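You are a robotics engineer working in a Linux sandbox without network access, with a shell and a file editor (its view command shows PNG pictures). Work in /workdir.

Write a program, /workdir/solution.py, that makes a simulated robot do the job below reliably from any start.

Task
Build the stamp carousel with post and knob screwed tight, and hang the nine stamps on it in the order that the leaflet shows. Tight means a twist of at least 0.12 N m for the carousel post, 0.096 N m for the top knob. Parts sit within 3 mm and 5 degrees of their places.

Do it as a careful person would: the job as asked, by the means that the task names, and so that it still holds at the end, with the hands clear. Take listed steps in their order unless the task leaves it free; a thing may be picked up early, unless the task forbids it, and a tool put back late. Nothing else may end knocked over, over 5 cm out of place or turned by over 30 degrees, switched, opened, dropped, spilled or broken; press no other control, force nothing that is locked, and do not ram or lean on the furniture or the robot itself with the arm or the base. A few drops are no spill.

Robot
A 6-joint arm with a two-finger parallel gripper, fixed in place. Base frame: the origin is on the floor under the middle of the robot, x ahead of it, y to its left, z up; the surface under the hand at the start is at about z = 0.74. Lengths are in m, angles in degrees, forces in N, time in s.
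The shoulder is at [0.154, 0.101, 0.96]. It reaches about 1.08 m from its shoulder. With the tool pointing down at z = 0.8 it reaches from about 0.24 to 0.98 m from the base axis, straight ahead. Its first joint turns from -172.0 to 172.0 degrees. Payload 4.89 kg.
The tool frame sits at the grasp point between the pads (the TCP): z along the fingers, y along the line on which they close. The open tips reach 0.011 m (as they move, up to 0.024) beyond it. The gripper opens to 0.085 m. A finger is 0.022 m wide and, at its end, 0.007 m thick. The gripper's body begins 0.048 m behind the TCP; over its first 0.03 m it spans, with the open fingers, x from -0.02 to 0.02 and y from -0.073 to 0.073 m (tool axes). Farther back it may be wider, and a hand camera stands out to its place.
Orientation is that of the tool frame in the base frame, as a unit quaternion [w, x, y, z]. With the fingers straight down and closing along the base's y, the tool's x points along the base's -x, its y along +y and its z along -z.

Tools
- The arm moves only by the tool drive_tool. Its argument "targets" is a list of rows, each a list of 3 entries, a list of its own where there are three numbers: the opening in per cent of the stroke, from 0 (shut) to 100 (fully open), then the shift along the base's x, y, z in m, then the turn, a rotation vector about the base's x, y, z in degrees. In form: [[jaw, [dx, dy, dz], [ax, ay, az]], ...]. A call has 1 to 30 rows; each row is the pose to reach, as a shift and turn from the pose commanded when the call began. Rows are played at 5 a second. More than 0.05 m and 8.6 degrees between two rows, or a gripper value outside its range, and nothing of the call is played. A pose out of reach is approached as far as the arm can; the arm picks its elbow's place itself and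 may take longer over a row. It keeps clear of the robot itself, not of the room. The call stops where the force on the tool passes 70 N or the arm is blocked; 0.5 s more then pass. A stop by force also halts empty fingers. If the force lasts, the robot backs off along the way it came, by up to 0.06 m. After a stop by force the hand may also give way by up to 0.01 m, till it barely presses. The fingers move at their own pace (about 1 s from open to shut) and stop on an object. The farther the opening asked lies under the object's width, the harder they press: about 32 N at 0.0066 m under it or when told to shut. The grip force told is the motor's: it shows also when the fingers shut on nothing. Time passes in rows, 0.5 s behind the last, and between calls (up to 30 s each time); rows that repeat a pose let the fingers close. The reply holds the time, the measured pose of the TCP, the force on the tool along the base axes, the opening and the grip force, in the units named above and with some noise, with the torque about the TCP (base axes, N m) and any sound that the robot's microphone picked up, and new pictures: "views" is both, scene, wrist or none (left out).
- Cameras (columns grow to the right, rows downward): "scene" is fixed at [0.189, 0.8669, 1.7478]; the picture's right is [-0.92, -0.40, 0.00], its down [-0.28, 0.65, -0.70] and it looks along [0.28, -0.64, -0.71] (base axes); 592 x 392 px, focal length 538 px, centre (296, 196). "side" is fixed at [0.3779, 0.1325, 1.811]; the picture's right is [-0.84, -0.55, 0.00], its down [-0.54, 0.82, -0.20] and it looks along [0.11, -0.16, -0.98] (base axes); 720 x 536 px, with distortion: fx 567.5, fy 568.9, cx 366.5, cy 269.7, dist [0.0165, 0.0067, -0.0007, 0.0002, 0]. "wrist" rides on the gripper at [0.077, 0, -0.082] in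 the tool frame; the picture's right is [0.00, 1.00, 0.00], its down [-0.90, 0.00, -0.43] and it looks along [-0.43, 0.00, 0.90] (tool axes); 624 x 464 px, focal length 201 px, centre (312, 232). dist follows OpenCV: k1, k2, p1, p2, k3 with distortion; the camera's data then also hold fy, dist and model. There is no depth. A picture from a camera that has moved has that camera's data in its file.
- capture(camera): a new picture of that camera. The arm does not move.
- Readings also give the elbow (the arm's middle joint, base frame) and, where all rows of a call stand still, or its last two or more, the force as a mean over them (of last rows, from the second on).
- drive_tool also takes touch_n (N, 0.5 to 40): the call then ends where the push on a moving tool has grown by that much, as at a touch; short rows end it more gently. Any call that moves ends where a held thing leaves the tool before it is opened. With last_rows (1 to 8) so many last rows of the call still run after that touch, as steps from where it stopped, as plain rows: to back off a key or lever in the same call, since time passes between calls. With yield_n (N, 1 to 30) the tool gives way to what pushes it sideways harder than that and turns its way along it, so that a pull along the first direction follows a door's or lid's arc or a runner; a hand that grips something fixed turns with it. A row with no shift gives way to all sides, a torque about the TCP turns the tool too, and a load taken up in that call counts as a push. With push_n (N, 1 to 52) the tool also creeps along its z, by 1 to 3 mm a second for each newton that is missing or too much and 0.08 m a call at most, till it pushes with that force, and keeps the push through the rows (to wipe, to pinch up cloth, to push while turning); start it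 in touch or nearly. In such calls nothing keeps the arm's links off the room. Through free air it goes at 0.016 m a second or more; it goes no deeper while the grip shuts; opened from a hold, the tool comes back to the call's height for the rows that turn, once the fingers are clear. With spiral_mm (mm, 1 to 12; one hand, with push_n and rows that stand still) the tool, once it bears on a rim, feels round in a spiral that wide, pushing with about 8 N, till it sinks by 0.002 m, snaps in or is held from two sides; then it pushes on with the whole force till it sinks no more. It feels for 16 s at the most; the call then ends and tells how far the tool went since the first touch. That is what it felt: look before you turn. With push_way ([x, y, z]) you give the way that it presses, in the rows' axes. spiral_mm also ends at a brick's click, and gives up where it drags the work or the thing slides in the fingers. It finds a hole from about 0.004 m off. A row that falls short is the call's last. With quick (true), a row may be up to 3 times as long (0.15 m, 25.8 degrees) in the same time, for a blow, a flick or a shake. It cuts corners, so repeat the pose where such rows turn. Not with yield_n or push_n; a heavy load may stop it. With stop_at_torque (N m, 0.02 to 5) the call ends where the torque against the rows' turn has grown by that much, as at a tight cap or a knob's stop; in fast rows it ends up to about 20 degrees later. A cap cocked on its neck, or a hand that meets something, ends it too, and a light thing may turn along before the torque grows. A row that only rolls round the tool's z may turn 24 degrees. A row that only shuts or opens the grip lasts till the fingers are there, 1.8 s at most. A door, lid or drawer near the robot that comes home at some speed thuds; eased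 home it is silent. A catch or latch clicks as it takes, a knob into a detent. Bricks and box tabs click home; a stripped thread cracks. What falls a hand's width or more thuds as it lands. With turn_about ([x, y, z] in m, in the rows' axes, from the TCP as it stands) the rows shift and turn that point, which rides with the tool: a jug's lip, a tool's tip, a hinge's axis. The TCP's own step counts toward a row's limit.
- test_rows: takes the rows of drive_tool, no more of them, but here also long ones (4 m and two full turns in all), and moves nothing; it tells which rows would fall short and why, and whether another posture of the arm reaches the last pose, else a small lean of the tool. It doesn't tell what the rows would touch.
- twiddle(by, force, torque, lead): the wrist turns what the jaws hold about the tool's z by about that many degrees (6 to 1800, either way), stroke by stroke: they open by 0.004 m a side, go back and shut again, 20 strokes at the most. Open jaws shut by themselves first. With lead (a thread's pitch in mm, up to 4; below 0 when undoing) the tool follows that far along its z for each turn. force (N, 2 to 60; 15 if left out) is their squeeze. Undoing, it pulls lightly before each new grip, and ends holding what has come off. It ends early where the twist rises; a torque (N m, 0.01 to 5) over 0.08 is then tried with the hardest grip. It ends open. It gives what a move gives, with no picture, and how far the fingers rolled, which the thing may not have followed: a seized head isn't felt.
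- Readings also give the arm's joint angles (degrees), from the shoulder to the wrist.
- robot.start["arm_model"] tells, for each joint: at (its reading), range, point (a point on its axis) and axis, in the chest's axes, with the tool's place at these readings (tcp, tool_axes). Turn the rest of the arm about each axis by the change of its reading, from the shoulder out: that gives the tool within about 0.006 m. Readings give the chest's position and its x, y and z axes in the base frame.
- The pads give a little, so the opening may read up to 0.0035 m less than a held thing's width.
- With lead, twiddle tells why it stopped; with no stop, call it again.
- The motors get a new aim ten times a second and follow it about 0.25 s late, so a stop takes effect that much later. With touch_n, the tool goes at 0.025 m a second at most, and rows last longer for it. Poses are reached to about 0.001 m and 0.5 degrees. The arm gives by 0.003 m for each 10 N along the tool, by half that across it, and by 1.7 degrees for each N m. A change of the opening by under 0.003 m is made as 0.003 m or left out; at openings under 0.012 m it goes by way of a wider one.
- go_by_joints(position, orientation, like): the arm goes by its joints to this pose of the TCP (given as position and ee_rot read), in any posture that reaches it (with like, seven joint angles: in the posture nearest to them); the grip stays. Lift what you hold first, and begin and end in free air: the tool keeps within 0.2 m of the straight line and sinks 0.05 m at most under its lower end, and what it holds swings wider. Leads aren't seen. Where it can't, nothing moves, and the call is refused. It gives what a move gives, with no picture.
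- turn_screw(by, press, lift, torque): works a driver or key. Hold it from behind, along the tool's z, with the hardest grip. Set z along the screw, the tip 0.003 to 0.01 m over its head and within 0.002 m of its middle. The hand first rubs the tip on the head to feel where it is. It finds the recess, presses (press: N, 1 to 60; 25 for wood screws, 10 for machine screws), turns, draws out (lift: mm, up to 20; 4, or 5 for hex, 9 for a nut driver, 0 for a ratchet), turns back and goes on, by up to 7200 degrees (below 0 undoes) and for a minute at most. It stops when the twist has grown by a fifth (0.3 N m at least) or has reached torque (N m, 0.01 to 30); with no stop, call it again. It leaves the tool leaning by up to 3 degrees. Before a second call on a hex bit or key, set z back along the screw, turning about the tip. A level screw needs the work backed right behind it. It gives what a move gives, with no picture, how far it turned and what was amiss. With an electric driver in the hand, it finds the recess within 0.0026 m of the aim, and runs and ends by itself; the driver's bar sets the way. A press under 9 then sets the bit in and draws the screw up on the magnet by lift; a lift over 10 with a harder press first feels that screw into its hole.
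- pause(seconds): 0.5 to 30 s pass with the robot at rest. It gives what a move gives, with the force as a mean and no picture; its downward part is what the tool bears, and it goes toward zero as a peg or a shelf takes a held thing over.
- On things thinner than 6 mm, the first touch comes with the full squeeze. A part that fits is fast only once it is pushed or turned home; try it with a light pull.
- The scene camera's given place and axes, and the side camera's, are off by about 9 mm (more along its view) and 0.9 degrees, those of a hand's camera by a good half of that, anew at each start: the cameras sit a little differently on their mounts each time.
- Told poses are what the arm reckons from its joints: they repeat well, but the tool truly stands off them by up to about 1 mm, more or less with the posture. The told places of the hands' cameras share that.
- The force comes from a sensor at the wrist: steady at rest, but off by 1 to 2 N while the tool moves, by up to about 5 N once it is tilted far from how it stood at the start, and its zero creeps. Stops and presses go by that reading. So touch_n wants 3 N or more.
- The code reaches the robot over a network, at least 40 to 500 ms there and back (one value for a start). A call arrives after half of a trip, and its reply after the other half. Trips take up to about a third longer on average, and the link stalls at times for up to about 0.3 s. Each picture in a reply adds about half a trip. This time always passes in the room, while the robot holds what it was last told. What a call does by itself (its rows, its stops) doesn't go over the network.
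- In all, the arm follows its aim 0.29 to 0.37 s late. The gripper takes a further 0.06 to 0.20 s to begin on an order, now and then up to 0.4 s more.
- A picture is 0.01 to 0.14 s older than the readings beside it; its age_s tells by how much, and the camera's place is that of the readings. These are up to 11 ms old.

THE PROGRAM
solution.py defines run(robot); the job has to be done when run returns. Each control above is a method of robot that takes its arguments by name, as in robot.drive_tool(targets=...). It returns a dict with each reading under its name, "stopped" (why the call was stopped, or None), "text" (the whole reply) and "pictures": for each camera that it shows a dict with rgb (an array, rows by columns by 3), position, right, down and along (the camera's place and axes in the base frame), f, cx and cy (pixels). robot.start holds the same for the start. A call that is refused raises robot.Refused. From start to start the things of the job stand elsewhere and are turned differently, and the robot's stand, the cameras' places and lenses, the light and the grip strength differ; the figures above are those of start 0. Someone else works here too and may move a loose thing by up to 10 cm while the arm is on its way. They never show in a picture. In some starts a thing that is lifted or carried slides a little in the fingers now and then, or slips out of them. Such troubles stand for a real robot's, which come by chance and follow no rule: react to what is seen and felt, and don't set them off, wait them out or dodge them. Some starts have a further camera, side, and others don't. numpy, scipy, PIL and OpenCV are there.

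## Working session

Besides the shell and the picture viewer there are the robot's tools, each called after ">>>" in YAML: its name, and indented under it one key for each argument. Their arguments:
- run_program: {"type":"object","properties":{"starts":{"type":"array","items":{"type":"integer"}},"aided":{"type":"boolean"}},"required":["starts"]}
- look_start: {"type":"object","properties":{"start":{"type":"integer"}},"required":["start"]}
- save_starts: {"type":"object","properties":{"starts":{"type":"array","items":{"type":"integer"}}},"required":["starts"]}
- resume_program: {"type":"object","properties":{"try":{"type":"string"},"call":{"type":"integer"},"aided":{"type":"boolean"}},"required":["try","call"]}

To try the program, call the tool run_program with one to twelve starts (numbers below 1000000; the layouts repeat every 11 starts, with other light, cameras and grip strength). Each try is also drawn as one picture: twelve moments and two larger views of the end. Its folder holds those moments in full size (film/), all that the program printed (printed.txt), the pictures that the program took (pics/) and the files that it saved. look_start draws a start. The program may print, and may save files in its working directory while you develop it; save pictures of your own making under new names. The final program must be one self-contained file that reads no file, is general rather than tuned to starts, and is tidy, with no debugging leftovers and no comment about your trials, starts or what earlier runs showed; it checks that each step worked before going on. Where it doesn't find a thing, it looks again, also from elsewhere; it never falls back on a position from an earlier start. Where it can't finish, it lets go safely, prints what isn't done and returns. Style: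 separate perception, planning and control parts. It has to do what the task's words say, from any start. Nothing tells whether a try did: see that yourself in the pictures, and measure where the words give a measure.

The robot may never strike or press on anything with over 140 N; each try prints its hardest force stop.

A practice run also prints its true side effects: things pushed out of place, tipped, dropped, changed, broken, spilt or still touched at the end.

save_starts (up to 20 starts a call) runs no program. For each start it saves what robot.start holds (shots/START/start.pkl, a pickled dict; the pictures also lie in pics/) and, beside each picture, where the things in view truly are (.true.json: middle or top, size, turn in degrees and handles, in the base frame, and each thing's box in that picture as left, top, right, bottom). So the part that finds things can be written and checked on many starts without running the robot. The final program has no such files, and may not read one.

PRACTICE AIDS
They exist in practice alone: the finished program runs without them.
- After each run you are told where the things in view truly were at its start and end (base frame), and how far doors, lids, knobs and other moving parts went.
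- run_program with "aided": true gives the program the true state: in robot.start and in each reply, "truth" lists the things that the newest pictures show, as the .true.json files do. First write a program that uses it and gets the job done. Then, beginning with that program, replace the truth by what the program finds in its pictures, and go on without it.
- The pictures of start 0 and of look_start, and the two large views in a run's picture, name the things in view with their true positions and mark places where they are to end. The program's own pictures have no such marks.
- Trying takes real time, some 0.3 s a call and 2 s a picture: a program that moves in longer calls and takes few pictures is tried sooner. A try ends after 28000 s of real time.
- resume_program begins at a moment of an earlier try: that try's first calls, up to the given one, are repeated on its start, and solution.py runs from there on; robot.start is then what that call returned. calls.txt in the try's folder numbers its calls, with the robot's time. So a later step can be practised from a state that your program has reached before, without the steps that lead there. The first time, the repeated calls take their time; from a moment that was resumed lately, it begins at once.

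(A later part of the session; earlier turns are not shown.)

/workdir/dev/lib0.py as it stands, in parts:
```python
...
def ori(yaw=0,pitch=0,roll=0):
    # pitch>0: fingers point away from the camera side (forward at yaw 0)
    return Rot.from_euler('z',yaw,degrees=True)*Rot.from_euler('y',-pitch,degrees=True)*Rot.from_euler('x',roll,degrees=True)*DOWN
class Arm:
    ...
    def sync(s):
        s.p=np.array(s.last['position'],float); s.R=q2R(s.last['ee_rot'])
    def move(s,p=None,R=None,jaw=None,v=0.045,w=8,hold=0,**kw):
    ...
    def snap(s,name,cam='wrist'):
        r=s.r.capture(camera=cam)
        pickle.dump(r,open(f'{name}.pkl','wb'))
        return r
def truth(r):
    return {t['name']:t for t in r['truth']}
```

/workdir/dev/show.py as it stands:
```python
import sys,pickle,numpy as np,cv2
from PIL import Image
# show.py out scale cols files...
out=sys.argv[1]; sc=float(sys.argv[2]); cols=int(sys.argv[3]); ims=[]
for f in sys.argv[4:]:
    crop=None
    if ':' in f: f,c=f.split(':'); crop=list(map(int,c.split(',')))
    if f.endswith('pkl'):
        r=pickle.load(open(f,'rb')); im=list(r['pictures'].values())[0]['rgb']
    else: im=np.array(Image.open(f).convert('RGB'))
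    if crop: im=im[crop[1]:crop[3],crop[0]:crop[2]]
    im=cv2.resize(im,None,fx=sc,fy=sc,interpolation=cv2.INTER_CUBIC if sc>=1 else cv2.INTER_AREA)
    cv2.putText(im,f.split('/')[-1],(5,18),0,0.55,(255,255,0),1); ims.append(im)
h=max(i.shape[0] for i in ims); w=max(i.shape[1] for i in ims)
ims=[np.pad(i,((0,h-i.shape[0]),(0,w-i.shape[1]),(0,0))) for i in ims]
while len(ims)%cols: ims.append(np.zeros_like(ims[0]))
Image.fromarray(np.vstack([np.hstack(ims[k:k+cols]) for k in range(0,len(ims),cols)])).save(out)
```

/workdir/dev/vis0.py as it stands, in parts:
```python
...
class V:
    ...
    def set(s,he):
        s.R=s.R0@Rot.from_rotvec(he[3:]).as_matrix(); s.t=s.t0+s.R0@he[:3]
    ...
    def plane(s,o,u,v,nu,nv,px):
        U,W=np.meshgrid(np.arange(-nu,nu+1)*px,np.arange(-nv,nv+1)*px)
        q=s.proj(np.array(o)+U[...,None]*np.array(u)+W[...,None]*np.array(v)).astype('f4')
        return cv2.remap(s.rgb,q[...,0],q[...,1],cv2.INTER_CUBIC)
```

View /workdir/viz/a.png

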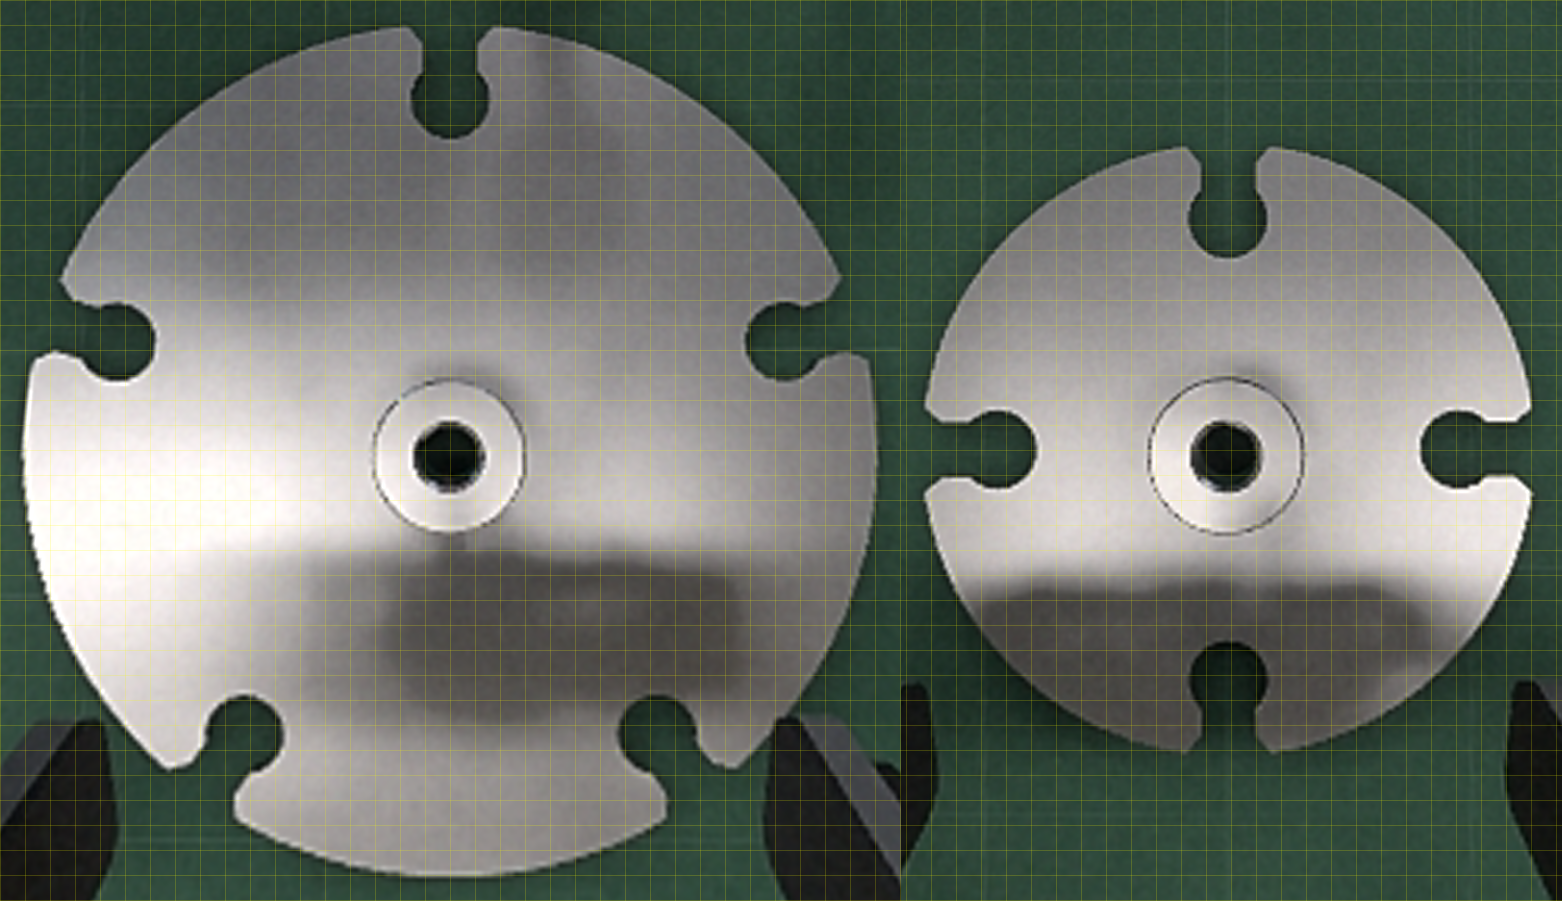

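```bash
cd /workdir; cat > /tmp/a.py <<'E'
import sys; sys.path.insert(0,'dev')
from vis0 import *
he=np.load('dev/he0.npy')
def side(f,o,axis,half,L,px=0.00025,gam=0.7):
    v=V(f); v.set(he); o=np.array(o,float); axis=np.array(axis,float); axis/=np.linalg.norm(axis)
    u=np.cross(axis,o+axis*L/2-v.t); u/=np.linalg.norm(u)
    nu=int(half/px); nv=int(0.1/px)
    im=v.plane(o+axis*0.09,u,-axis,nu,nv,px); im=(255*(im/255.)**gam).astype('u1')
    for k in range(0,190,10):
        r=int(round(nv-(k/1000-0.09)/px)); im[r,::2]=[255,255,0]; cv2.putText(im,str(k),(0,r-1),0,0.35,(255,0,0))
    for k in range(-20,21,5):
        c=nu+int(round(k/1000/px)); 
        if 0<=c<im.shape[1]: im[::4,c]=[255,255,0]
    return im
A='runs/003_start0/';B='runs/004_start0/'
ims=[side(B+'postside.pkl',[0.6915,-0.1133,0.746],[0,0,1],0.025,0.178),
side(A+'post.pkl',[0.6915,-0.1133,0.746],[0,0,1],0.025,0.178),
side(B+'footside.pkl',[0.5965,0.0017,0.746],[0,0,1],0.065,0.03),
side(B+'spacerside.pkl',[0.7115,0.0917,0.746],[0,0,1],0.025,0.07),
side(B+'spacerside.pkl',[0.6315,0.2015,0.746],[0,0,1],0.025,0.02),
side(A+'yellow.pkl',[0.7045,-0.3635,0.754],[-0.05,-1,-0.03],0.025,0.069),
side(A+'yellow.pkl',[0.6535,-0.360,0.7478],[-0.05,-0.91,0.41],0.025,0.026,gam=0.5),
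]
Image.fromarray(np.hstack(ims)).save('viz/a.png')
E
python3 /tmp/a.py
```

```text
(no output)
```

View /workdir/viz/a.png

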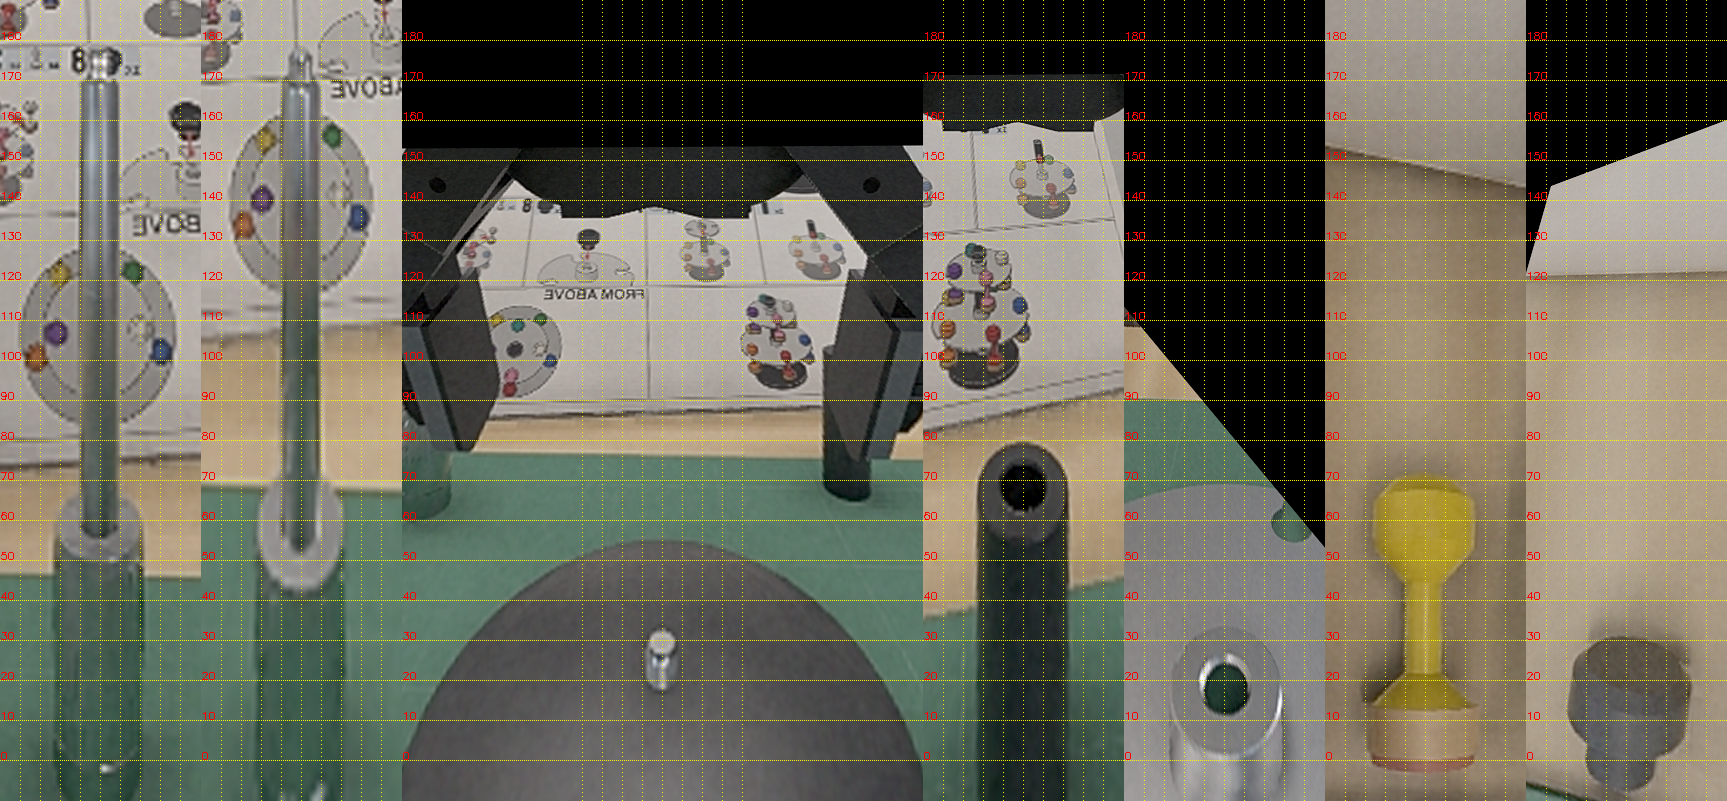

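```bash
cd /workdir; cat >> dev/lib0.py <<'E'
def brief(tag,r):
    keep=[l for l in r['text'].split('\n') if not l.startswith(('chest','elbow','joint','ee_rot','t:'))]
    print(tag,r.get('t'),' | '.join(keep))
E
cat > dev/e3.py <<'E'
def run(robot):
    a=Arm(robot)
    T=truth(robot.start); c=lambda n:np.array(T[n]['centre'])
    P=np.array([0.6913,-0.1134]); F=np.array([0.5963,0.0016])
    a.move([*P,1.0],ori(),jaw=40); a.move([*P,0.897],v=0.02,hold=1); a.snap('g0')
    brief('grip',a.move(jaw=0,hold=2)); a.snap('g1')
    brief('lift',a.move([*P,0.897+0.045],v=0.015,hold=3)); a.snap('g2')
    brief('over',a.move([*F,0.897+0.036],v=0.03,hold=3)); a.snap('g3')
    brief('down',a.move([*F,0.897+0.018],v=0.002,touch_n=4)); a.snap('g4')
    print(truth(a.snap('s4','side'))['carousel post'])
    r=robot.drive_tool(targets=[[0,[0,0,0],[0,0,0]]]*3,push_n=8,spiral_mm=3); brief('spiral',r)
    print(truth(a.snap('s5','side'))['carousel post'])
    for k in range(3):
        r=robot.twiddle(by=1800,force=20,torque=0.15,lead=1.25); brief('tw',r); print(r['joint angles'],r.keys())
        print(truth(a.snap(f's6{k}','side'))['carousel post'])
    a.last=r; a.sync(); a.move(jaw=40,hold=2); a.snap('g5'); a.move([*F,1.0])
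E
cat dev/lib0.py dev/e3.py > solution.py
```

```text
(no output)
```

>>> run_program:
  starts: [0]
  aided: true

```text
start 0: the program ran to its end; ended at 198 s after 23 calls; force stops 0; side effects: none; picture: runs/005_start0/film.png
truly, at the start (base frame, m): spacer tube middle [0.712, 0.092, 0.781], turned -90.0 degrees; large slotted disc middle [0.633, 0.202, 0.756], turned -90.0 degrees; red wooden stamp middle [0.557, -0.108, 0.78], turned 58.0 degrees; orange wooden stamp middle [0.497, 0.116, 0.78], turned 59.0 degrees; yellow wooden stamp middle [0.703, -0.398, 0.753], turned 177.0 degrees; green wooden stamp middle [0.494, 0.282, 0.78], turned -44.0 degrees; blue wooden stamp middle [0.44, 0.064, 0.78], turned -35.0 degrees; small slotted disc middle [0.637, -0.223, 0.756], turned -90.0 degrees; pink wooden stamp middle [0.517, 0.221, 0.78], turned 25.0 degrees; purple wooden stamp middle [0.467, -0.27, 0.78], turned -5.0 degrees; teal wooden stamp middle [0.499, -0.078, 0.78], turned -98.0 degrees; white wooden stamp middle [0.435, 0.35, 0.78], turned -32.0 degrees; carousel post middle [0.692, -0.113, 0.835], turned -90.0 degrees; top knob middle [0.653, -0.371, 0.753], turned -159.0 degrees; carousel foot middle [0.597, 0.002, 0.761], turned -90.0 degrees; green work board middle [0.587, 0.002, 0.748], turned -90.0 degrees
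truly, at the end (base frame, m): spacer tube middle [0.712, 0.092, 0.781], turned -90.0 degrees; large slotted disc middle [0.633, 0.202, 0.756], turned -90.0 degrees; red wooden stamp middle [0.557, -0.108, 0.78], turned 58.0 degrees; orange wooden stamp middle [0.497, 0.116, 0.78], turned 59.0 degrees; yellow wooden stamp middle [0.703, -0.398, 0.753], turned 177.0 degrees; green wooden stamp middle [0.494, 0.282, 0.78], turned -44.0 degrees; blue wooden stamp middle [0.44, 0.064, 0.78], turned -36.0 degrees; small slotted disc middle [0.637, -0.223, 0.756], turned -90.0 degrees; pink wooden stamp middle [0.517, 0.221, 0.78], turned 25.0 degrees; purple wooden stamp middle [0.467, -0.27, 0.78], turned -5.0 degrees; teal wooden stamp middle [0.499, -0.078, 0.78], turned -98.0 degrees; white wooden stamp middle [0.435, 0.35, 0.78], turned -32.0 degrees; carousel post middle [0.597, 0.002, 0.857], turned -74.0 degrees; top knob middle [0.653, -0.371, 0.753], turned -159.0 degrees; carousel foot middle [0.597, 0.002, 0.761], turned -90.0 degrees; green work board middle [0.587, 0.002, 0.748], turned -90.0 degrees
 0.178], 'yaw': -90.0, 'tilt': 0, 'foot_top_z': [0.773, 0.951]}
spiral 32.1 position: [0.5964, 0.0035, 0.9242] | ft_force: [-0.5, -8.0, 9.0] | mean force: [-1.22, 0.53, 6.92] | wrist_torque: [-0.17, 0.01, -0.03] | width: 0.0101 | grasp_force: 31.2 | the tool went since the first touch: [-0.0001, 0.0014, 0.0]
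{'name': 'carousel post', 'centre': [0.597, 0.002, 0.862], 'size': [0.023, 0.022, 0.178], 'yaw': -91.0, 'tilt': 0, 'foot_top_z': [0.773, 0.951]}
tw 94.0 position: [0.5969, 0.0024, 0.9215] | ft_force: [-0.2, 0.3, -0.2] | mean force: [-0.14, 0.22, -0.11] | wrist_torque: [-0.04, -0.01, 0.02] | width: 0.016 | grasp_force: 0.1 | fingers rolled: 1060.0 | strokes: 7
[-14.0, 12.6, 0.0, 109.7, 121.6, 90.5, 146.0] dict_keys(['stopped', 'text', 't', 'position', 'ee_rot', 'ft_force', 'mean force', 'wrist_torque', 'width', 'grasp_force', 'joint angles', 'elbow', 'chest position', 'chest axes', 'fingers rolled', 'strokes', 'truth', 'pictures'])
{'name': 'carousel post', 'centre': [0.597, 0.002, 0.859], 'size': [0.023, 0.022, 0.178], 'yaw': -68.0, 'tilt': 0, 'foot_top_z': [0.77, 0.948]}
tw 166.1 position: [0.5976, 0.0019, 0.9202] | ft_force: [-0.1, 0.1, -0.2] | mean force: [-0.04, 0.26, 0.07] | wrist_torque: [-0.02, -0.01, 0.0] | width: 0.016 | grasp_force: 0.1 | fingers rolled: 569.0 | strokes: 8 | stopped: it turns too hard, or the strokes slip, at about 0.13 N m
[-14.2, 12.5, 0.0, 110.4, 122.7, 90.0, 35.2] dict_keys(['stopped', 'text', 't', 'position', 'ee_rot', 'ft_force', 'mean force', 'wrist_torque', 'width', 'grasp_force', 'joint angles', 'elbow', 'chest position', 'chest axes', 'fingers rolled', 'strokes', 'truth', 'pictures'])
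{'name': 'carousel post', 'centre': [0.597, 0.002, 0.857], 'size': [0.023, 0.022, 0.178], 'yaw': -73.0, 'tilt': 0, 'foot_top_z': [0.768, 0.946]}
tw 195.1 position: [0.5976, 0.002, 0.9201] | ft_force: [0.1, 0.4, 0.0] | mean force: [-0.02, 0.21, 0.05] | wrist_torque: [-0.06, 0.05, 0.01] | width: 0.016 | grasp_force: 0.1 | fingers rolled: 158.0 | strokes: 4 | stopped: it turns too hard, or the strokes slip, at about 0.14 N m
[-14.2, 12.5, 0.0, 110.4, 122.9, 90.1, 31.2] dict_keys(['stopped', 'text', 't', 'position', 'ee_rot', 'ft_force', 'mean force', 'wrist_torque', 'width', 'grasp_force', 'joint angles', 'elbow', 'chest position', 'chest axes', 'fingers rolled', 'strokes', 'truth', 'pictures'])
{'name': 'carousel post', 'centre': [0.597, 0.002, 0.857], 'size': [0.023, 0.022, 0.178], 'yaw': -74.0, 'tilt': 0, 'foot_top_z': [0.768, 0.946]}
```

```bash
cd /workdir; R=runs/005_start0; sed -n 1,6p $R/printed.txt; cat $R/calls.txt | tail -16; python3 dev/show.py viz/a.png 2 3 $R/g{1,2,3,4,5}.pkl:190,60,430,400
```

```text
grip 7.5 position: [0.6914, -0.114, 0.8972] | ft_force: [0.2, 0.4, 0.0] | mean force: [0.06, 0.47, 0.15] | wrist_torque: [0.08, 0.03, 0.01] | width: 0.0101 | grasp_force: 31.6
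lift 9.8 position: [0.691, -0.1138, 0.9416] | ft_force: [-0.2, 0.0, -1.6] | mean force: [-0.25, 0.09, -1.34] | wrist_torque: [0.01, -0.02, -0.02] | width: 0.0101 | grasp_force: 32.3
over 12.3 position: [0.5964, 0.0017, 0.9332] | ft_force: [0.2, 0.1, -0.9] | mean force: [-0.08, 0.31, -0.99] | wrist_torque: [0.0, 0.04, 0.0] | width: 0.0101 | grasp_force: 31.9
STOP stopped in row 7: the force on the tool changed by as much as was asked; the commanded pose now lies on the row's line, as far along as the tool got
down 14.5 position: [0.5966, 0.0022, 0.9243] | ft_force: [-0.1, 0.4, 0.6] | wrist_torque: [0.01, 0.04, 0.02] | width: 0.0101 | grasp_force: 31.9 | stopped in row 7: the force on the tool changed by as much as was asked; the commanded pose now lies on the row's line, as far along as the tool got
{'name': 'carousel post', 'centre': [0.597, 0.002, 0.862], 'size': [0.023, 0.022, 0.178], 'yaw': -90.0, 'tilt': 0, 'foot_top_z': [0.773, 0.951]}
8 12.3 s drive_tool
9 12.4 s capture
10 14.5 s drive_tool
11 14.6 s capture
12 14.8 s capture
13 32.1 s drive_tool
14 32.3 s capture
15 94.0 s twiddle
16 94.1 s capture
17 166.1 s twiddle
18 166.2 s capture
19 195.1 s twiddle
20 195.2 s capture
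21 197.0 s drive_tool
22 197.1 s capture
23 198.3 s drive_tool
```

View /workdir/viz/a.png

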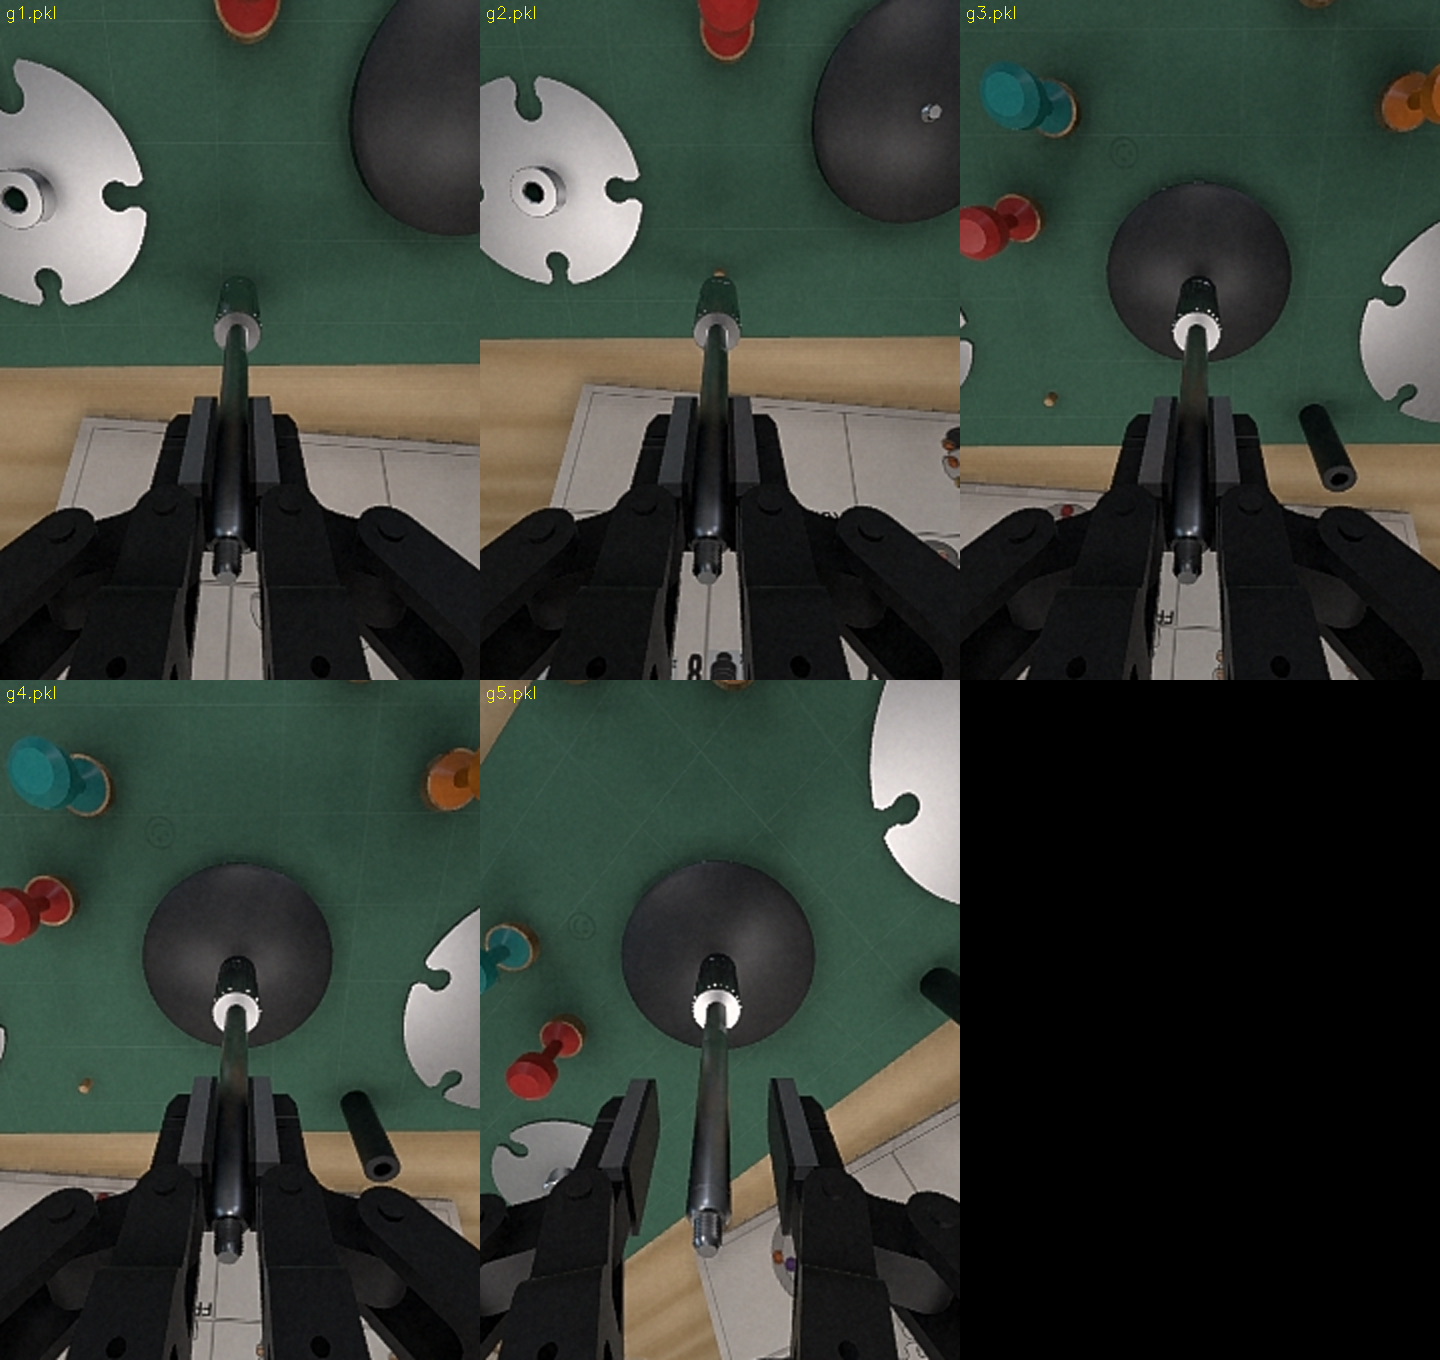

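```bash
cd /workdir; cat > dev/e4.py <<'E'
def run(robot):
    a=Arm(robot); a.jaw=20
    F=np.array([0.5970,0.0020])
    def tq(n=6):
        v=[robot.pause(seconds=0.5)['wrist_torque'] for _ in range(n)]
        return np.mean(v,0).round(3), np.std(v,0).round(3)
    def post(): 
        t=truth(robot.capture(camera='scene'))['carousel post']; return t['yaw'],t['foot_top_z']
    print('free',tq(10))
    a.move(jaw=0,hold=3); print('grip',tq(),a.last['grasp_force'])
    for k in range(5):
        a.move(R=a.R*Rot.from_euler('z',3,degrees=True),hold=1); print(k,tq(4))
    print(post())
    a.move(jaw=45,hold=3); a.move([*F,1.0]); 
    R=ori(0,38); g=np.array([*F,0.819]); p=g-R.apply([0,0,0.012])
    a.move(p+[-0.05,0,0.17],R); a.move(p+[-0.05,0,0.03]); a.move(p,v=0.015,hold=2); a.snap('t0'); print('free',tq(10),a.last['ft_force'])
    brief('grip',a.move(jaw=0,hold=3)); print(tq()); a.snap('t1','scene')
    for k in range(12):
        Z=Rot.from_euler('z',-3,degrees=True)
        a.move(g+Z.apply(a.p-g),Z*a.R,hold=1); t=tq(4); print(k,t[0],a.last['mean force'],a.last.get('sound'),post() if k%3==2 else '')
        if t[0][2]>0.3: break
    a.move(jaw=45,hold=3); print(tq()); a.move(a.p+[-0.05,0,0.03]); a.move(a.p+[0,0,0.17]); print(post())
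E
cat dev/lib0.py dev/e4.py > solution.py
```

```text
(no output)
```

>>> resume_program:
  try: "runs/005_start0"
  call: 19
  aided: true

```text
start 0: the program crashed; ended at 278 s after 72 calls; force stops 0; side effects: rack post is still touched; picture: runs/006_start0/film.png
truly, at the start (base frame, m): spacer tube middle [0.712, 0.092, 0.781], turned -90.0 degrees; large slotted disc middle [0.633, 0.202, 0.756], turned -90.0 degrees; red wooden stamp middle [0.557, -0.108, 0.78], turned 58.0 degrees; orange wooden stamp middle [0.497, 0.116, 0.78], turned 59.0 degrees; yellow wooden stamp middle [0.703, -0.398, 0.753], turned 177.0 degrees; green wooden stamp middle [0.494, 0.282, 0.78], turned -44.0 degrees; blue wooden stamp middle [0.44, 0.064, 0.78], turned -35.0 degrees; small slotted disc middle [0.637, -0.223, 0.756], turned -90.0 degrees; pink wooden stamp middle [0.517, 0.221, 0.78], turned 25.0 degrees; purple wooden stamp middle [0.467, -0.27, 0.78], turned -5.0 degrees; teal wooden stamp middle [0.499, -0.078, 0.78], turned -98.0 degrees; white wooden stamp middle [0.435, 0.35, 0.78], turned -32.0 degrees; carousel post middle [0.692, -0.113, 0.835], turned -90.0 degrees; top knob middle [0.653, -0.371, 0.753], turned -159.0 degrees; carousel foot middle [0.597, 0.002, 0.761], turned -90.0 degrees; green work board middle [0.587, 0.002, 0.748], turned -90.0 degrees
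truly, at the end (base frame, m): spacer tube middle [0.712, 0.092, 0.781], turned -90.0 degrees; large slotted disc middle [0.633, 0.202, 0.756], turned -90.0 degrees; red wooden stamp middle [0.557, -0.108, 0.78], turned 58.0 degrees; orange wooden stamp middle [0.497, 0.116, 0.78], turned 59.0 degrees; yellow wooden stamp middle [0.703, -0.398, 0.753], turned 177.0 degrees; green wooden stamp middle [0.494, 0.282, 0.78], turned -44.0 degrees; blue wooden stamp middle [0.44, 0.064, 0.78], turned -36.0 degrees; small slotted disc middle [0.637, -0.223, 0.756], turned -90.0 degrees; pink wooden stamp middle [0.517, 0.221, 0.78], turned 25.0 degrees; purple wooden stamp middle [0.467, -0.27, 0.78], turned -5.0 degrees; teal wooden stamp middle [0.499, -0.078, 0.78], turned -98.0 degrees; white wooden stamp middle [0.435, 0.35, 0.78], turned -32.0 degrees; carousel post middle [0.597, 0.002, 0.857], turned -77.0 degrees; top knob middle [0.653, -0.371, 0.753], turned -159.0 degrees; carousel foot middle [0.597, 0.002, 0.761], turned -90.0 degrees; green work board middle [0.587, 0.002, 0.748], turned -90.0 degrees
free (array([-0.043,  0.025,  0.01 ]), array([0.021, 0.024, 0.   ]))
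grip (array([-0.048,  0.025,  0.018]), array([0.02 , 0.03 , 0.009])) 32.3
0 (array([-0.08 , -0.005,  0.068]), array([0.012, 0.03 , 0.008]))
1 (array([-0.078, -0.018,  0.048]), array([0.019, 0.031, 0.008]))
2 (array([-0.062, -0.015,  0.015]), array([0.022, 0.027, 0.009]))
3 (array([-0.06 ,  0.038,  0.008]), array([0.016, 0.019, 0.004]))
4 (array([-0.055,  0.028,  0.058]), array([0.027, 0.023, 0.015]))
(-74.0, [0.768, 0.946])
free (array([ 0.315, -0.017,  0.266]), array([0.014, 0.025, 0.007])) [-0.7, -3.0, 0.6]
grip 265.8 position: [0.5892, 0.0027, 0.8288] | ft_force: [-0.4, -2.6, 0.7] | mean force: [-0.69, -2.47, 0.66] | wrist_torque: [0.38, 0.01, 0.3] | width: 0.0215 | grasp_force: 31.9
(array([ 0.335, -0.013,  0.292]), array([0.019, 0.026, 0.016]))
Traceback (most recent call last):
  File "solution.py", line 59, in run
    a.move(g+Z.apply(a.p-g),Z*a.R,hold=1); t=tq(4); print(k,t[0],a.last['mean force'],a.last.get('sound'),post() if k%3==2 else '')
                                                                 ~~~~~~^^^^^^^^^^^^^^
KeyError: 'mean force'
```

```bash
cd /workdir; cat > dev/e4.py <<'E'
def run(robot):
    a=Arm(robot); a.jaw=20
    F=np.array([0.5970,0.0020])
    def tq(n=6):
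        v=[robot.pause(seconds=0.5)['wrist_torque'][2] for _ in range(n)]
        return v
    def post(): 
        t=truth(robot.capture(camera='scene'))['carousel post']; return t['yaw']
    a.move(jaw=45,hold=3); a.move([*F,1.0]); 
    R=ori(0,38); g=np.array([*F,0.819]); p=g-R.apply([0,0,0.012])
    a.move(p+[-0.05,0,0.17],R); a.move(p+[-0.05,0,0.03]); a.move(p,v=0.015,hold=2); print('free',tq(5),post())
    a.move(jaw=0,hold=3); print(tq(3),post())
    for k,lim in enumerate((0.10,0.14,0.18,0.22,0.26)):
        Z=Rot.from_euler('z',-25,degrees=True)
        rows=[[0,[0,0,0],[0,0,-1.0*(i+1)]] for i in range(30)]
        r=robot.drive_tool(targets=rows,turn_about=list(g-a.p),stop_at_torque=lim); a.last=r; a.sync()
        print(lim,r['t'],r['stopped'],r['wrist_torque'],(a.R*R.inv()).as_rotvec(degrees=True).round(1),tq(3),post(),[l for l in r['text'].split('\n') if 'sound' in l or 'heard' in l])
        Z=Rot.from_euler('z',1,degrees=True)
        a.move(jaw=35,hold=2); print('  open',tq(2),post()); a.move(jaw=0,hold=2); print('  shut',tq(2))
    a.move(jaw=45,hold=3); a.move(a.p+[-0.05,0,0.03]); a.move(a.p+[0,0,0.17]); print(post())
E
cat dev/lib0.py dev/e4.py > solution.py
```

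```text
(no output)
```

>>> resume_program:
  try: "runs/005_start0"
  call: 19
  aided: true

```text
start 0: the program ran to its end; ended at 288 s after 80 calls; force stops 0; side effects: none; picture: runs/007_start0/film.png
truly, at the start (base frame, m): spacer tube middle [0.712, 0.092, 0.781], turned -90.0 degrees; large slotted disc middle [0.633, 0.202, 0.756], turned -90.0 degrees; red wooden stamp middle [0.557, -0.108, 0.78], turned 58.0 degrees; orange wooden stamp middle [0.497, 0.116, 0.78], turned 59.0 degrees; yellow wooden stamp middle [0.703, -0.398, 0.753], turned 177.0 degrees; green wooden stamp middle [0.494, 0.282, 0.78], turned -44.0 degrees; blue wooden stamp middle [0.44, 0.064, 0.78], turned -35.0 degrees; small slotted disc middle [0.637, -0.223, 0.756], turned -90.0 degrees; pink wooden stamp middle [0.517, 0.221, 0.78], turned 25.0 degrees; purple wooden stamp middle [0.467, -0.27, 0.78], turned -5.0 degrees; teal wooden stamp middle [0.499, -0.078, 0.78], turned -98.0 degrees; white wooden stamp middle [0.435, 0.35, 0.78], turned -32.0 degrees; carousel post middle [0.692, -0.113, 0.835], turned -90.0 degrees; top knob middle [0.653, -0.371, 0.753], turned -159.0 degrees; carousel foot middle [0.597, 0.002, 0.761], turned -90.0 degrees; green work board middle [0.587, 0.002, 0.748], turned -90.0 degrees
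truly, at the end (base frame, m): spacer tube middle [0.712, 0.092, 0.781], turned -90.0 degrees; large slotted disc middle [0.633, 0.202, 0.756], turned -90.0 degrees; red wooden stamp middle [0.557, -0.108, 0.78], turned 58.0 degrees; orange wooden stamp middle [0.497, 0.116, 0.78], turned 59.0 degrees; yellow wooden stamp middle [0.703, -0.398, 0.753], turned 177.0 degrees; green wooden stamp middle [0.494, 0.282, 0.78], turned -44.0 degrees; blue wooden stamp middle [0.44, 0.064, 0.78], turned -36.0 degrees; small slotted disc middle [0.637, -0.223, 0.756], turned -90.0 degrees; pink wooden stamp middle [0.517, 0.221, 0.78], turned 25.0 degrees; purple wooden stamp middle [0.467, -0.27, 0.78], turned -5.0 degrees; teal wooden stamp middle [0.499, -0.078, 0.78], turned -98.0 degrees; white wooden stamp middle [0.435, 0.35, 0.78], turned -32.0 degrees; carousel post middle [0.597, 0.002, 0.857], turned -90.0 degrees; top knob middle [0.653, -0.371, 0.753], turned -159.0 degrees; carousel foot middle [0.597, 0.002, 0.761], turned -90.0 degrees; green work board middle [0.587, 0.002, 0.748], turned -90.0 degrees
free [0.28, 0.28, 0.26, 0.26, 0.26] -74.0
[0.25, 0.29, 0.3] -74.0
0.1 216.8 stopped in row 3: the torque grew by the amount asked; the commanded pose is now the measured one [0.33, 0.01, 0.17] [ 0.3  0.  -1.8] [0.17, 0.2, 0.23] -76.0 []
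  open [0.31, 0.28] -76.0
  shut [0.26, 0.29]
0.14 231.2 stopped in row 7: the torque grew by the amount asked; the commanded pose is now the measured one [0.29, 0.02, 0.09] [ 0.1  0.  -6.4] [0.24, 0.29, 0.28] -81.0 []
  open [0.23, 0.28] -81.0
  shut [0.23, 0.22]
0.18 243.8 stopped in row 3: the torque grew by the amount asked; the commanded pose is now the measured one [0.38, 0.05, 0.26] [ 0.1  0.  -7. ] [0.24, 0.31, 0.33] -82.0 []
  open [0.25, 0.25] -82.0
  shut [0.33, 0.32]
0.22 259.1 stopped in row 11: the torque grew by the amount asked; the commanded pose is now the measured one [0.34, 0.0, 0.08] [ -0.   -0.  -15.1] [0.08, 0.1, 0.13] -90.0 []
  open [0.24, 0.23] -90.0
  shut [0.26, 0.28]
0.26 271.7 stopped in row 3: the torque grew by the amount asked; the commanded pose is now the measured one [0.31, 0.06, 0.06] [  0.   -0.  -15.3] [0.1, 0.1, 0.09] -90.0 []
  open [0.21, 0.23] -90.0
  shut [0.21, 0.26]
-90.0
```

```bash
cd /workdir; cat > dev/e5.py <<'E'
def run(robot):
    a=Arm(robot); a.jaw=20
    F=np.array([0.5968,0.0018]); off=np.array([-0.0005,-0.0003])
    def tr(n,cam='scene'):
        t=truth(robot.capture(camera=cam)).get(n); return t and (t['centre'],t['yaw'],t['tilt'])
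    a.move(jaw=50,hold=3); a.move([*F,1.0]); 
    L=np.array([0.6313,0.2015]); R=ori(-90,-32); fw=R.apply([0,0,1]); fw[2]=0; fw/=np.linalg.norm(fw)
    o=np.array([0,0,0.7746])-0.005*fw
    a.move(np.array([*L,0.1])+o,R); a.move(np.array([*L,0.])+o,v=0.02,hold=2); a.snap('d0')
    brief('grip',a.move(jaw=0,hold=2)); a.snap('d1')
    brief('lift',a.move(a.p+[0,0,0.21],v=0.03,hold=3)); a.snap('d2')
    a.move(np.array([*F,0.204])+o,v=0.03,hold=3); a.snap('d3'); print(tr('large slotted disc'))
    brief('on',a.move(np.array([*F,0.17])+o,v=0.004,touch_n=5)); a.snap('d4')
    brief('down',a.move(np.array([*F,0.078])+o,v=0.005,touch_n=5)); a.snap('d5'); a.snap('d5s','scene')
    a.move(jaw=50,hold=2); a.move(a.p-0.04*fw+[0,0,0.01],v=0.02); a.move([*a.p[:2],1.0]); print(tr('large slotted disc'))
    P={'blue':(0.44,0.064),'green':(0.494,0.282),'teal':(0.499,-0.078),'orange':(0.497,0.116),'red':(0.557,-0.108)}
    def hang(n,ang,r,zp,k):
        p=np.array(P[n])+off; u=np.array([np.cos(np.radians(ang)),np.sin(np.radians(ang))])
        a.move([*a.p[:2],1.03]); a.move([*p,1.03],ori(),jaw=55); a.move([*p,0.87]); a.move([*p,0.819],v=0.02,hold=1); 
        brief('grip',a.move(jaw=0,hold=2)); a.move([*p,1.03])
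        a.move([*(F+u*(r+0.045)),1.03],ori((ang)%360-180)); a.move([*(F+u*(r+0.045)),zp+0.0245+0.012],v=0.03,hold=2); a.snap(f'h{k}a')
        brief('in',a.move([*(F+u*r),a.p[2]],v=0.004,touch_n=4)); a.snap(f'h{k}b')
        brief('dn',a.move([*(F+u*r),zp+0.0245-0.003],v=0.002,touch_n=3))
        a.move(jaw=45,hold=2); a.move([*a.p[:2],1.03]); a.snap(f'h{k}c'); print(tr(n+' wooden stamp'),tr('large slotted disc'))
    hang('blue',108,0.07,0.831,0); hang('green',36,0.07,0.831,1); hang('red',180,0.07,0.831,2)
    S=np.array([0.7115,0.0917])
    a.move([*S,1.03],ori(),jaw=50); a.move([*S,0.86]); a.move([*S,0.812],v=0.02,hold=1); brief('grip',a.move(jaw=0,hold=2)); a.move([*S,1.025]); a.move([*F,1.025],hold=2); a.snap('p0')
    brief('sp',a.move([*F,0.91],v=0.005,touch_n=5)); a.snap('p1'); a.move(jaw=50,hold=2); a.move([*F,1.03]); print(tr('spacer tube'))
    D=np.array([0.6367,-0.2233])
    a.move([*D,1.03]); a.move([*D,0.83]); a.move([*D,0.773],v=0.015,hold=1); brief('grip',a.move(jaw=0,hold=2)); a.move([*D,0.985]); a.move([*F,0.985],hold=2); a.snap('q0')
    brief('sd',a.move([*F,0.94],v=0.004,touch_n=5)); a.snap('q1'); a.move(jaw=50,hold=2); a.move([*F,1.03]); a.snap('q2'); print(tr('small slotted disc'))
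E
cat dev/lib0.py dev/e5.py > solution.py
```

```text
(no output)
```

>>> resume_program:
  try: "runs/005_start0"
  call: 19
  aided: true

```text
start 0: the program ran to its end; ended at 336 s after 97 calls; force stops 0; side effects: none; picture: runs/008_start0/film.png
truly, at the start (base frame, m): spacer tube middle [0.712, 0.092, 0.781], turned -90.0 degrees; large slotted disc middle [0.633, 0.202, 0.756], turned -90.0 degrees; red wooden stamp middle [0.557, -0.108, 0.78], turned 58.0 degrees; orange wooden stamp middle [0.497, 0.116, 0.78], turned 59.0 degrees; yellow wooden stamp middle [0.703, -0.398, 0.753], turned 177.0 degrees; green wooden stamp middle [0.494, 0.282, 0.78], turned -44.0 degrees; blue wooden stamp middle [0.44, 0.064, 0.78], turned -35.0 degrees; small slotted disc middle [0.637, -0.223, 0.756], turned -90.0 degrees; pink wooden stamp middle [0.517, 0.221, 0.78], turned 25.0 degrees; purple wooden stamp middle [0.467, -0.27, 0.78], turned -5.0 degrees; teal wooden stamp middle [0.499, -0.078, 0.78], turned -98.0 degrees; white wooden stamp middle [0.435, 0.35, 0.78], turned -32.0 degrees; carousel post middle [0.692, -0.113, 0.835], turned -90.0 degrees; top knob middle [0.653, -0.371, 0.753], turned -159.0 degrees; carousel foot middle [0.597, 0.002, 0.761], turned -90.0 degrees; green work board middle [0.587, 0.002, 0.748], turned -90.0 degrees
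truly, at the end (base frame, m): spacer tube middle [0.597, 0.002, 0.883], turned -90.0 degrees; large slotted disc middle [0.598, 0.003, 0.838], turned -81.0 degrees; red wooden stamp middle [0.557, -0.109, 0.78], turned 58.0 degrees; orange wooden stamp middle [0.497, 0.116, 0.78], turned 59.0 degrees; yellow wooden stamp middle [0.703, -0.398, 0.753], turned 177.0 degrees; green wooden stamp middle [0.646, 0.053, 0.819], turned -160.0 degrees; blue wooden stamp middle [0.564, 0.065, 0.819], turned -90.0 degrees; small slotted disc middle [0.596, 0.003, 0.928], turned -91.0 degrees; pink wooden stamp middle [0.517, 0.221, 0.78], turned 25.0 degrees; purple wooden stamp middle [0.467, -0.27, 0.78], turned -5.0 degrees; teal wooden stamp middle [0.499, -0.078, 0.78], turned -98.0 degrees; white wooden stamp middle [0.435, 0.35, 0.78], turned -32.0 degrees; carousel post middle [0.597, 0.002, 0.857], turned -69.0 degrees; top knob middle [0.653, -0.371, 0.753], turned -159.0 degrees; carousel foot middle [0.597, 0.002, 0.761], turned -89.0 degrees; green work board middle [0.587, 0.002, 0.748], turned -90.0 degrees
5 | grasp_force: 31.4
STOP stopped in row 8: the force on the tool changed by as much as was asked; the commanded pose now lies on the row's line, as far along as the tool got
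dn 270.9 position: [0.6537, 0.0427, 0.8553] | ft_force: [0.7, 1.2, -0.1] | wrist_torque: [-0.11, 0.01, 0.02] | width: 0.025 | grasp_force: 31.9 | stopped in row 8: the force on the tool changed by as much as was asked; the commanded pose now lies on the row's line, as far along as the tool got
([0.654, 0.042, 0.819], 172.0, 1) ([0.597, 0.002, 0.838], -91.0, 0)
grip 285.5 position: [0.5569, -0.1088, 0.8214] | ft_force: [-0.8, 1.5, 9.3] | mean force: [-0.4, 1.49, 7.49] | wrist_torque: [-0.01, 0.09, 0.02] | width: 0.0371 | grasp_force: 18.5
STOP stopped in row 2: the held thing left the tool; the commanded pose is now the measured one
in 293.8 position: [0.5265, 0.0024, 0.8672] | ft_force: [-0.1, 0.2, -0.2] | wrist_torque: [-0.02, 0.02, 0.01] | width: 0.0 | grasp_force: 24.4
dn 296.3 position: [0.5271, 0.0023, 0.8529] | ft_force: [0.6, 0.3, 1.6] | wrist_torque: [-0.06, -0.03, 0.03] | width: 0.0 | grasp_force: 21.7
([0.557, -0.109, 0.78], 58.0, 0) ([0.598, 0.003, 0.838], -81.0, 0)
grip 306.8 position: [0.7112, 0.0919, 0.8116] | ft_force: [-0.7, 0.3, -0.1] | mean force: [-0.37, 0.23, 0.02] | wrist_torque: [-0.01, -0.09, 0.03] | width: 0.0238 | grasp_force: 32.0
STOP stopped in row 23: the force on the tool changed by as much as was asked; the commanded pose now lies on the row's line, as far along as the tool got
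sp 316.0 position: [0.5964, 0.0024, 0.9141] | ft_force: [-0.8, 0.6, 1.0] | wrist_torque: [-0.04, -0.06, 0.03] | width: 0.0238 | grasp_force: 31.5 | stopped in row 23: the force on the tool changed by as much as was asked; the commanded pose now lies on the row's line, as far along as the tool got
([0.597, 0.003, 0.883], -90.0, 0)
grip 326.6 position: [0.637, -0.2242, 0.7733] | ft_force: [0.0, 0.4, 0.2] | mean force: [-0.06, 0.95, 0.66] | wrist_torque: [-0.06, 0.03, 0.01] | width: 0.0289 | grasp_force: 31.3
STOP stopped in row 8: the force on the tool changed by as much as was asked; the commanded pose now lies on the row's line, as far along as the tool got
sd 332.9 position: [0.5969, 0.0019, 0.9644] | ft_force: [-0.4, 0.4, -1.7] | wrist_torque: [0.0, 0.0, 0.01] | width: 0.0289 | grasp_force: 31.6 | stopped in row 8: the force on the tool changed by as much as was asked; the commanded pose now lies on the row's line, as far along as the tool got
([0.596, 0.003, 0.928], -91.0, 0)
```

```bash
cd /workdir; R=runs/008_start0; grep -v STOP $R/printed.txt | cut -c1-230 | head -14; python3 dev/show.py viz/a.png 1 3 $R/{d1,d3,d5,h0a,h0b,h1c,p0,q0,q2}.pkl:60,0,560,400
```

```text
grip 204.6 position: [0.6316, 0.1965, 0.7757] | ft_force: [-1.3, -0.8, 5.7] | mean force: [-0.55, -0.1, 3.35] | wrist_torque: [-0.02, -0.05, 0.0] | width: 0.0273 | grasp_force: 32.0
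lift 207.5 position: [0.6309, 0.1966, 0.9846] | ft_force: [-1.2, -0.1, -1.6] | mean force: [-1.36, 0.06, -1.54] | wrist_torque: [-0.04, -0.09, -0.09] | width: 0.0273 | grasp_force: 31.6
([0.597, 0.003, 0.959], -90.0, 0)
on 213.3 position: [0.597, -0.0028, 0.9451] | ft_force: [-1.4, -0.1, -1.3] | wrist_torque: [-0.08, -0.12, -0.08] | width: 0.0273 | grasp_force: 31.9
down 218.1 position: [0.5972, -0.0029, 0.8581] | ft_force: [-1.3, -0.5, -1.3] | wrist_torque: [-0.08, -0.11, -0.07] | width: 0.0273 | grasp_force: 31.0 | stopped in row 19: the force on the tool changed by as much as was asked; th
([0.598, 0.003, 0.838], -90.0, 0)
grip 231.7 position: [0.4384, 0.0636, 0.8191] | ft_force: [-0.1, 0.3, 0.2] | mean force: [-0.05, 0.3, 0.19] | wrist_torque: [-0.06, 0.01, 0.02] | width: 0.0246 | grasp_force: 31.6
in 241.5 position: [0.5743, 0.0685, 0.8666] | ft_force: [-0.3, 0.5, 0.1] | wrist_torque: [-0.08, 0.0, 0.01] | width: 0.0246 | grasp_force: 31.3
dn 244.1 position: [0.5748, 0.0689, 0.8543] | ft_force: [-0.6, 2.7, 1.0] | wrist_torque: [0.03, 0.07, 0.01] | width: 0.0246 | grasp_force: 31.9 | stopped in row 8: the force on the tool changed by as much as was asked; the command
([0.575, 0.068, 0.819], -105.0, 1) ([0.598, 0.002, 0.838], -89.0, 0)
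grip 256.4 position: [0.4935, 0.2813, 0.8191] | ft_force: [-0.3, 0.5, 0.3] | mean force: [0.01, 0.38, 0.21] | wrist_torque: [-0.04, -0.01, 0.03] | width: 0.025 | grasp_force: 31.9
in 268.2 position: [0.6535, 0.0426, 0.8677] | ft_force: [0.0, 0.7, -0.6] | wrist_torque: [-0.09, 0.03, 0.01] | width: 0.025 | grasp_force: 31.4
dn 270.9 position: [0.6537, 0.0427, 0.8553] | ft_force: [0.7, 1.2, -0.1] | wrist_torque: [-0.11, 0.01, 0.02] | width: 0.025 | grasp_force: 31.9 | stopped in row 8: the force on the tool changed by as much as was asked; the command
([0.654, 0.042, 0.819], 172.0, 1) ([0.597, 0.002, 0.838], -91.0, 0)
```

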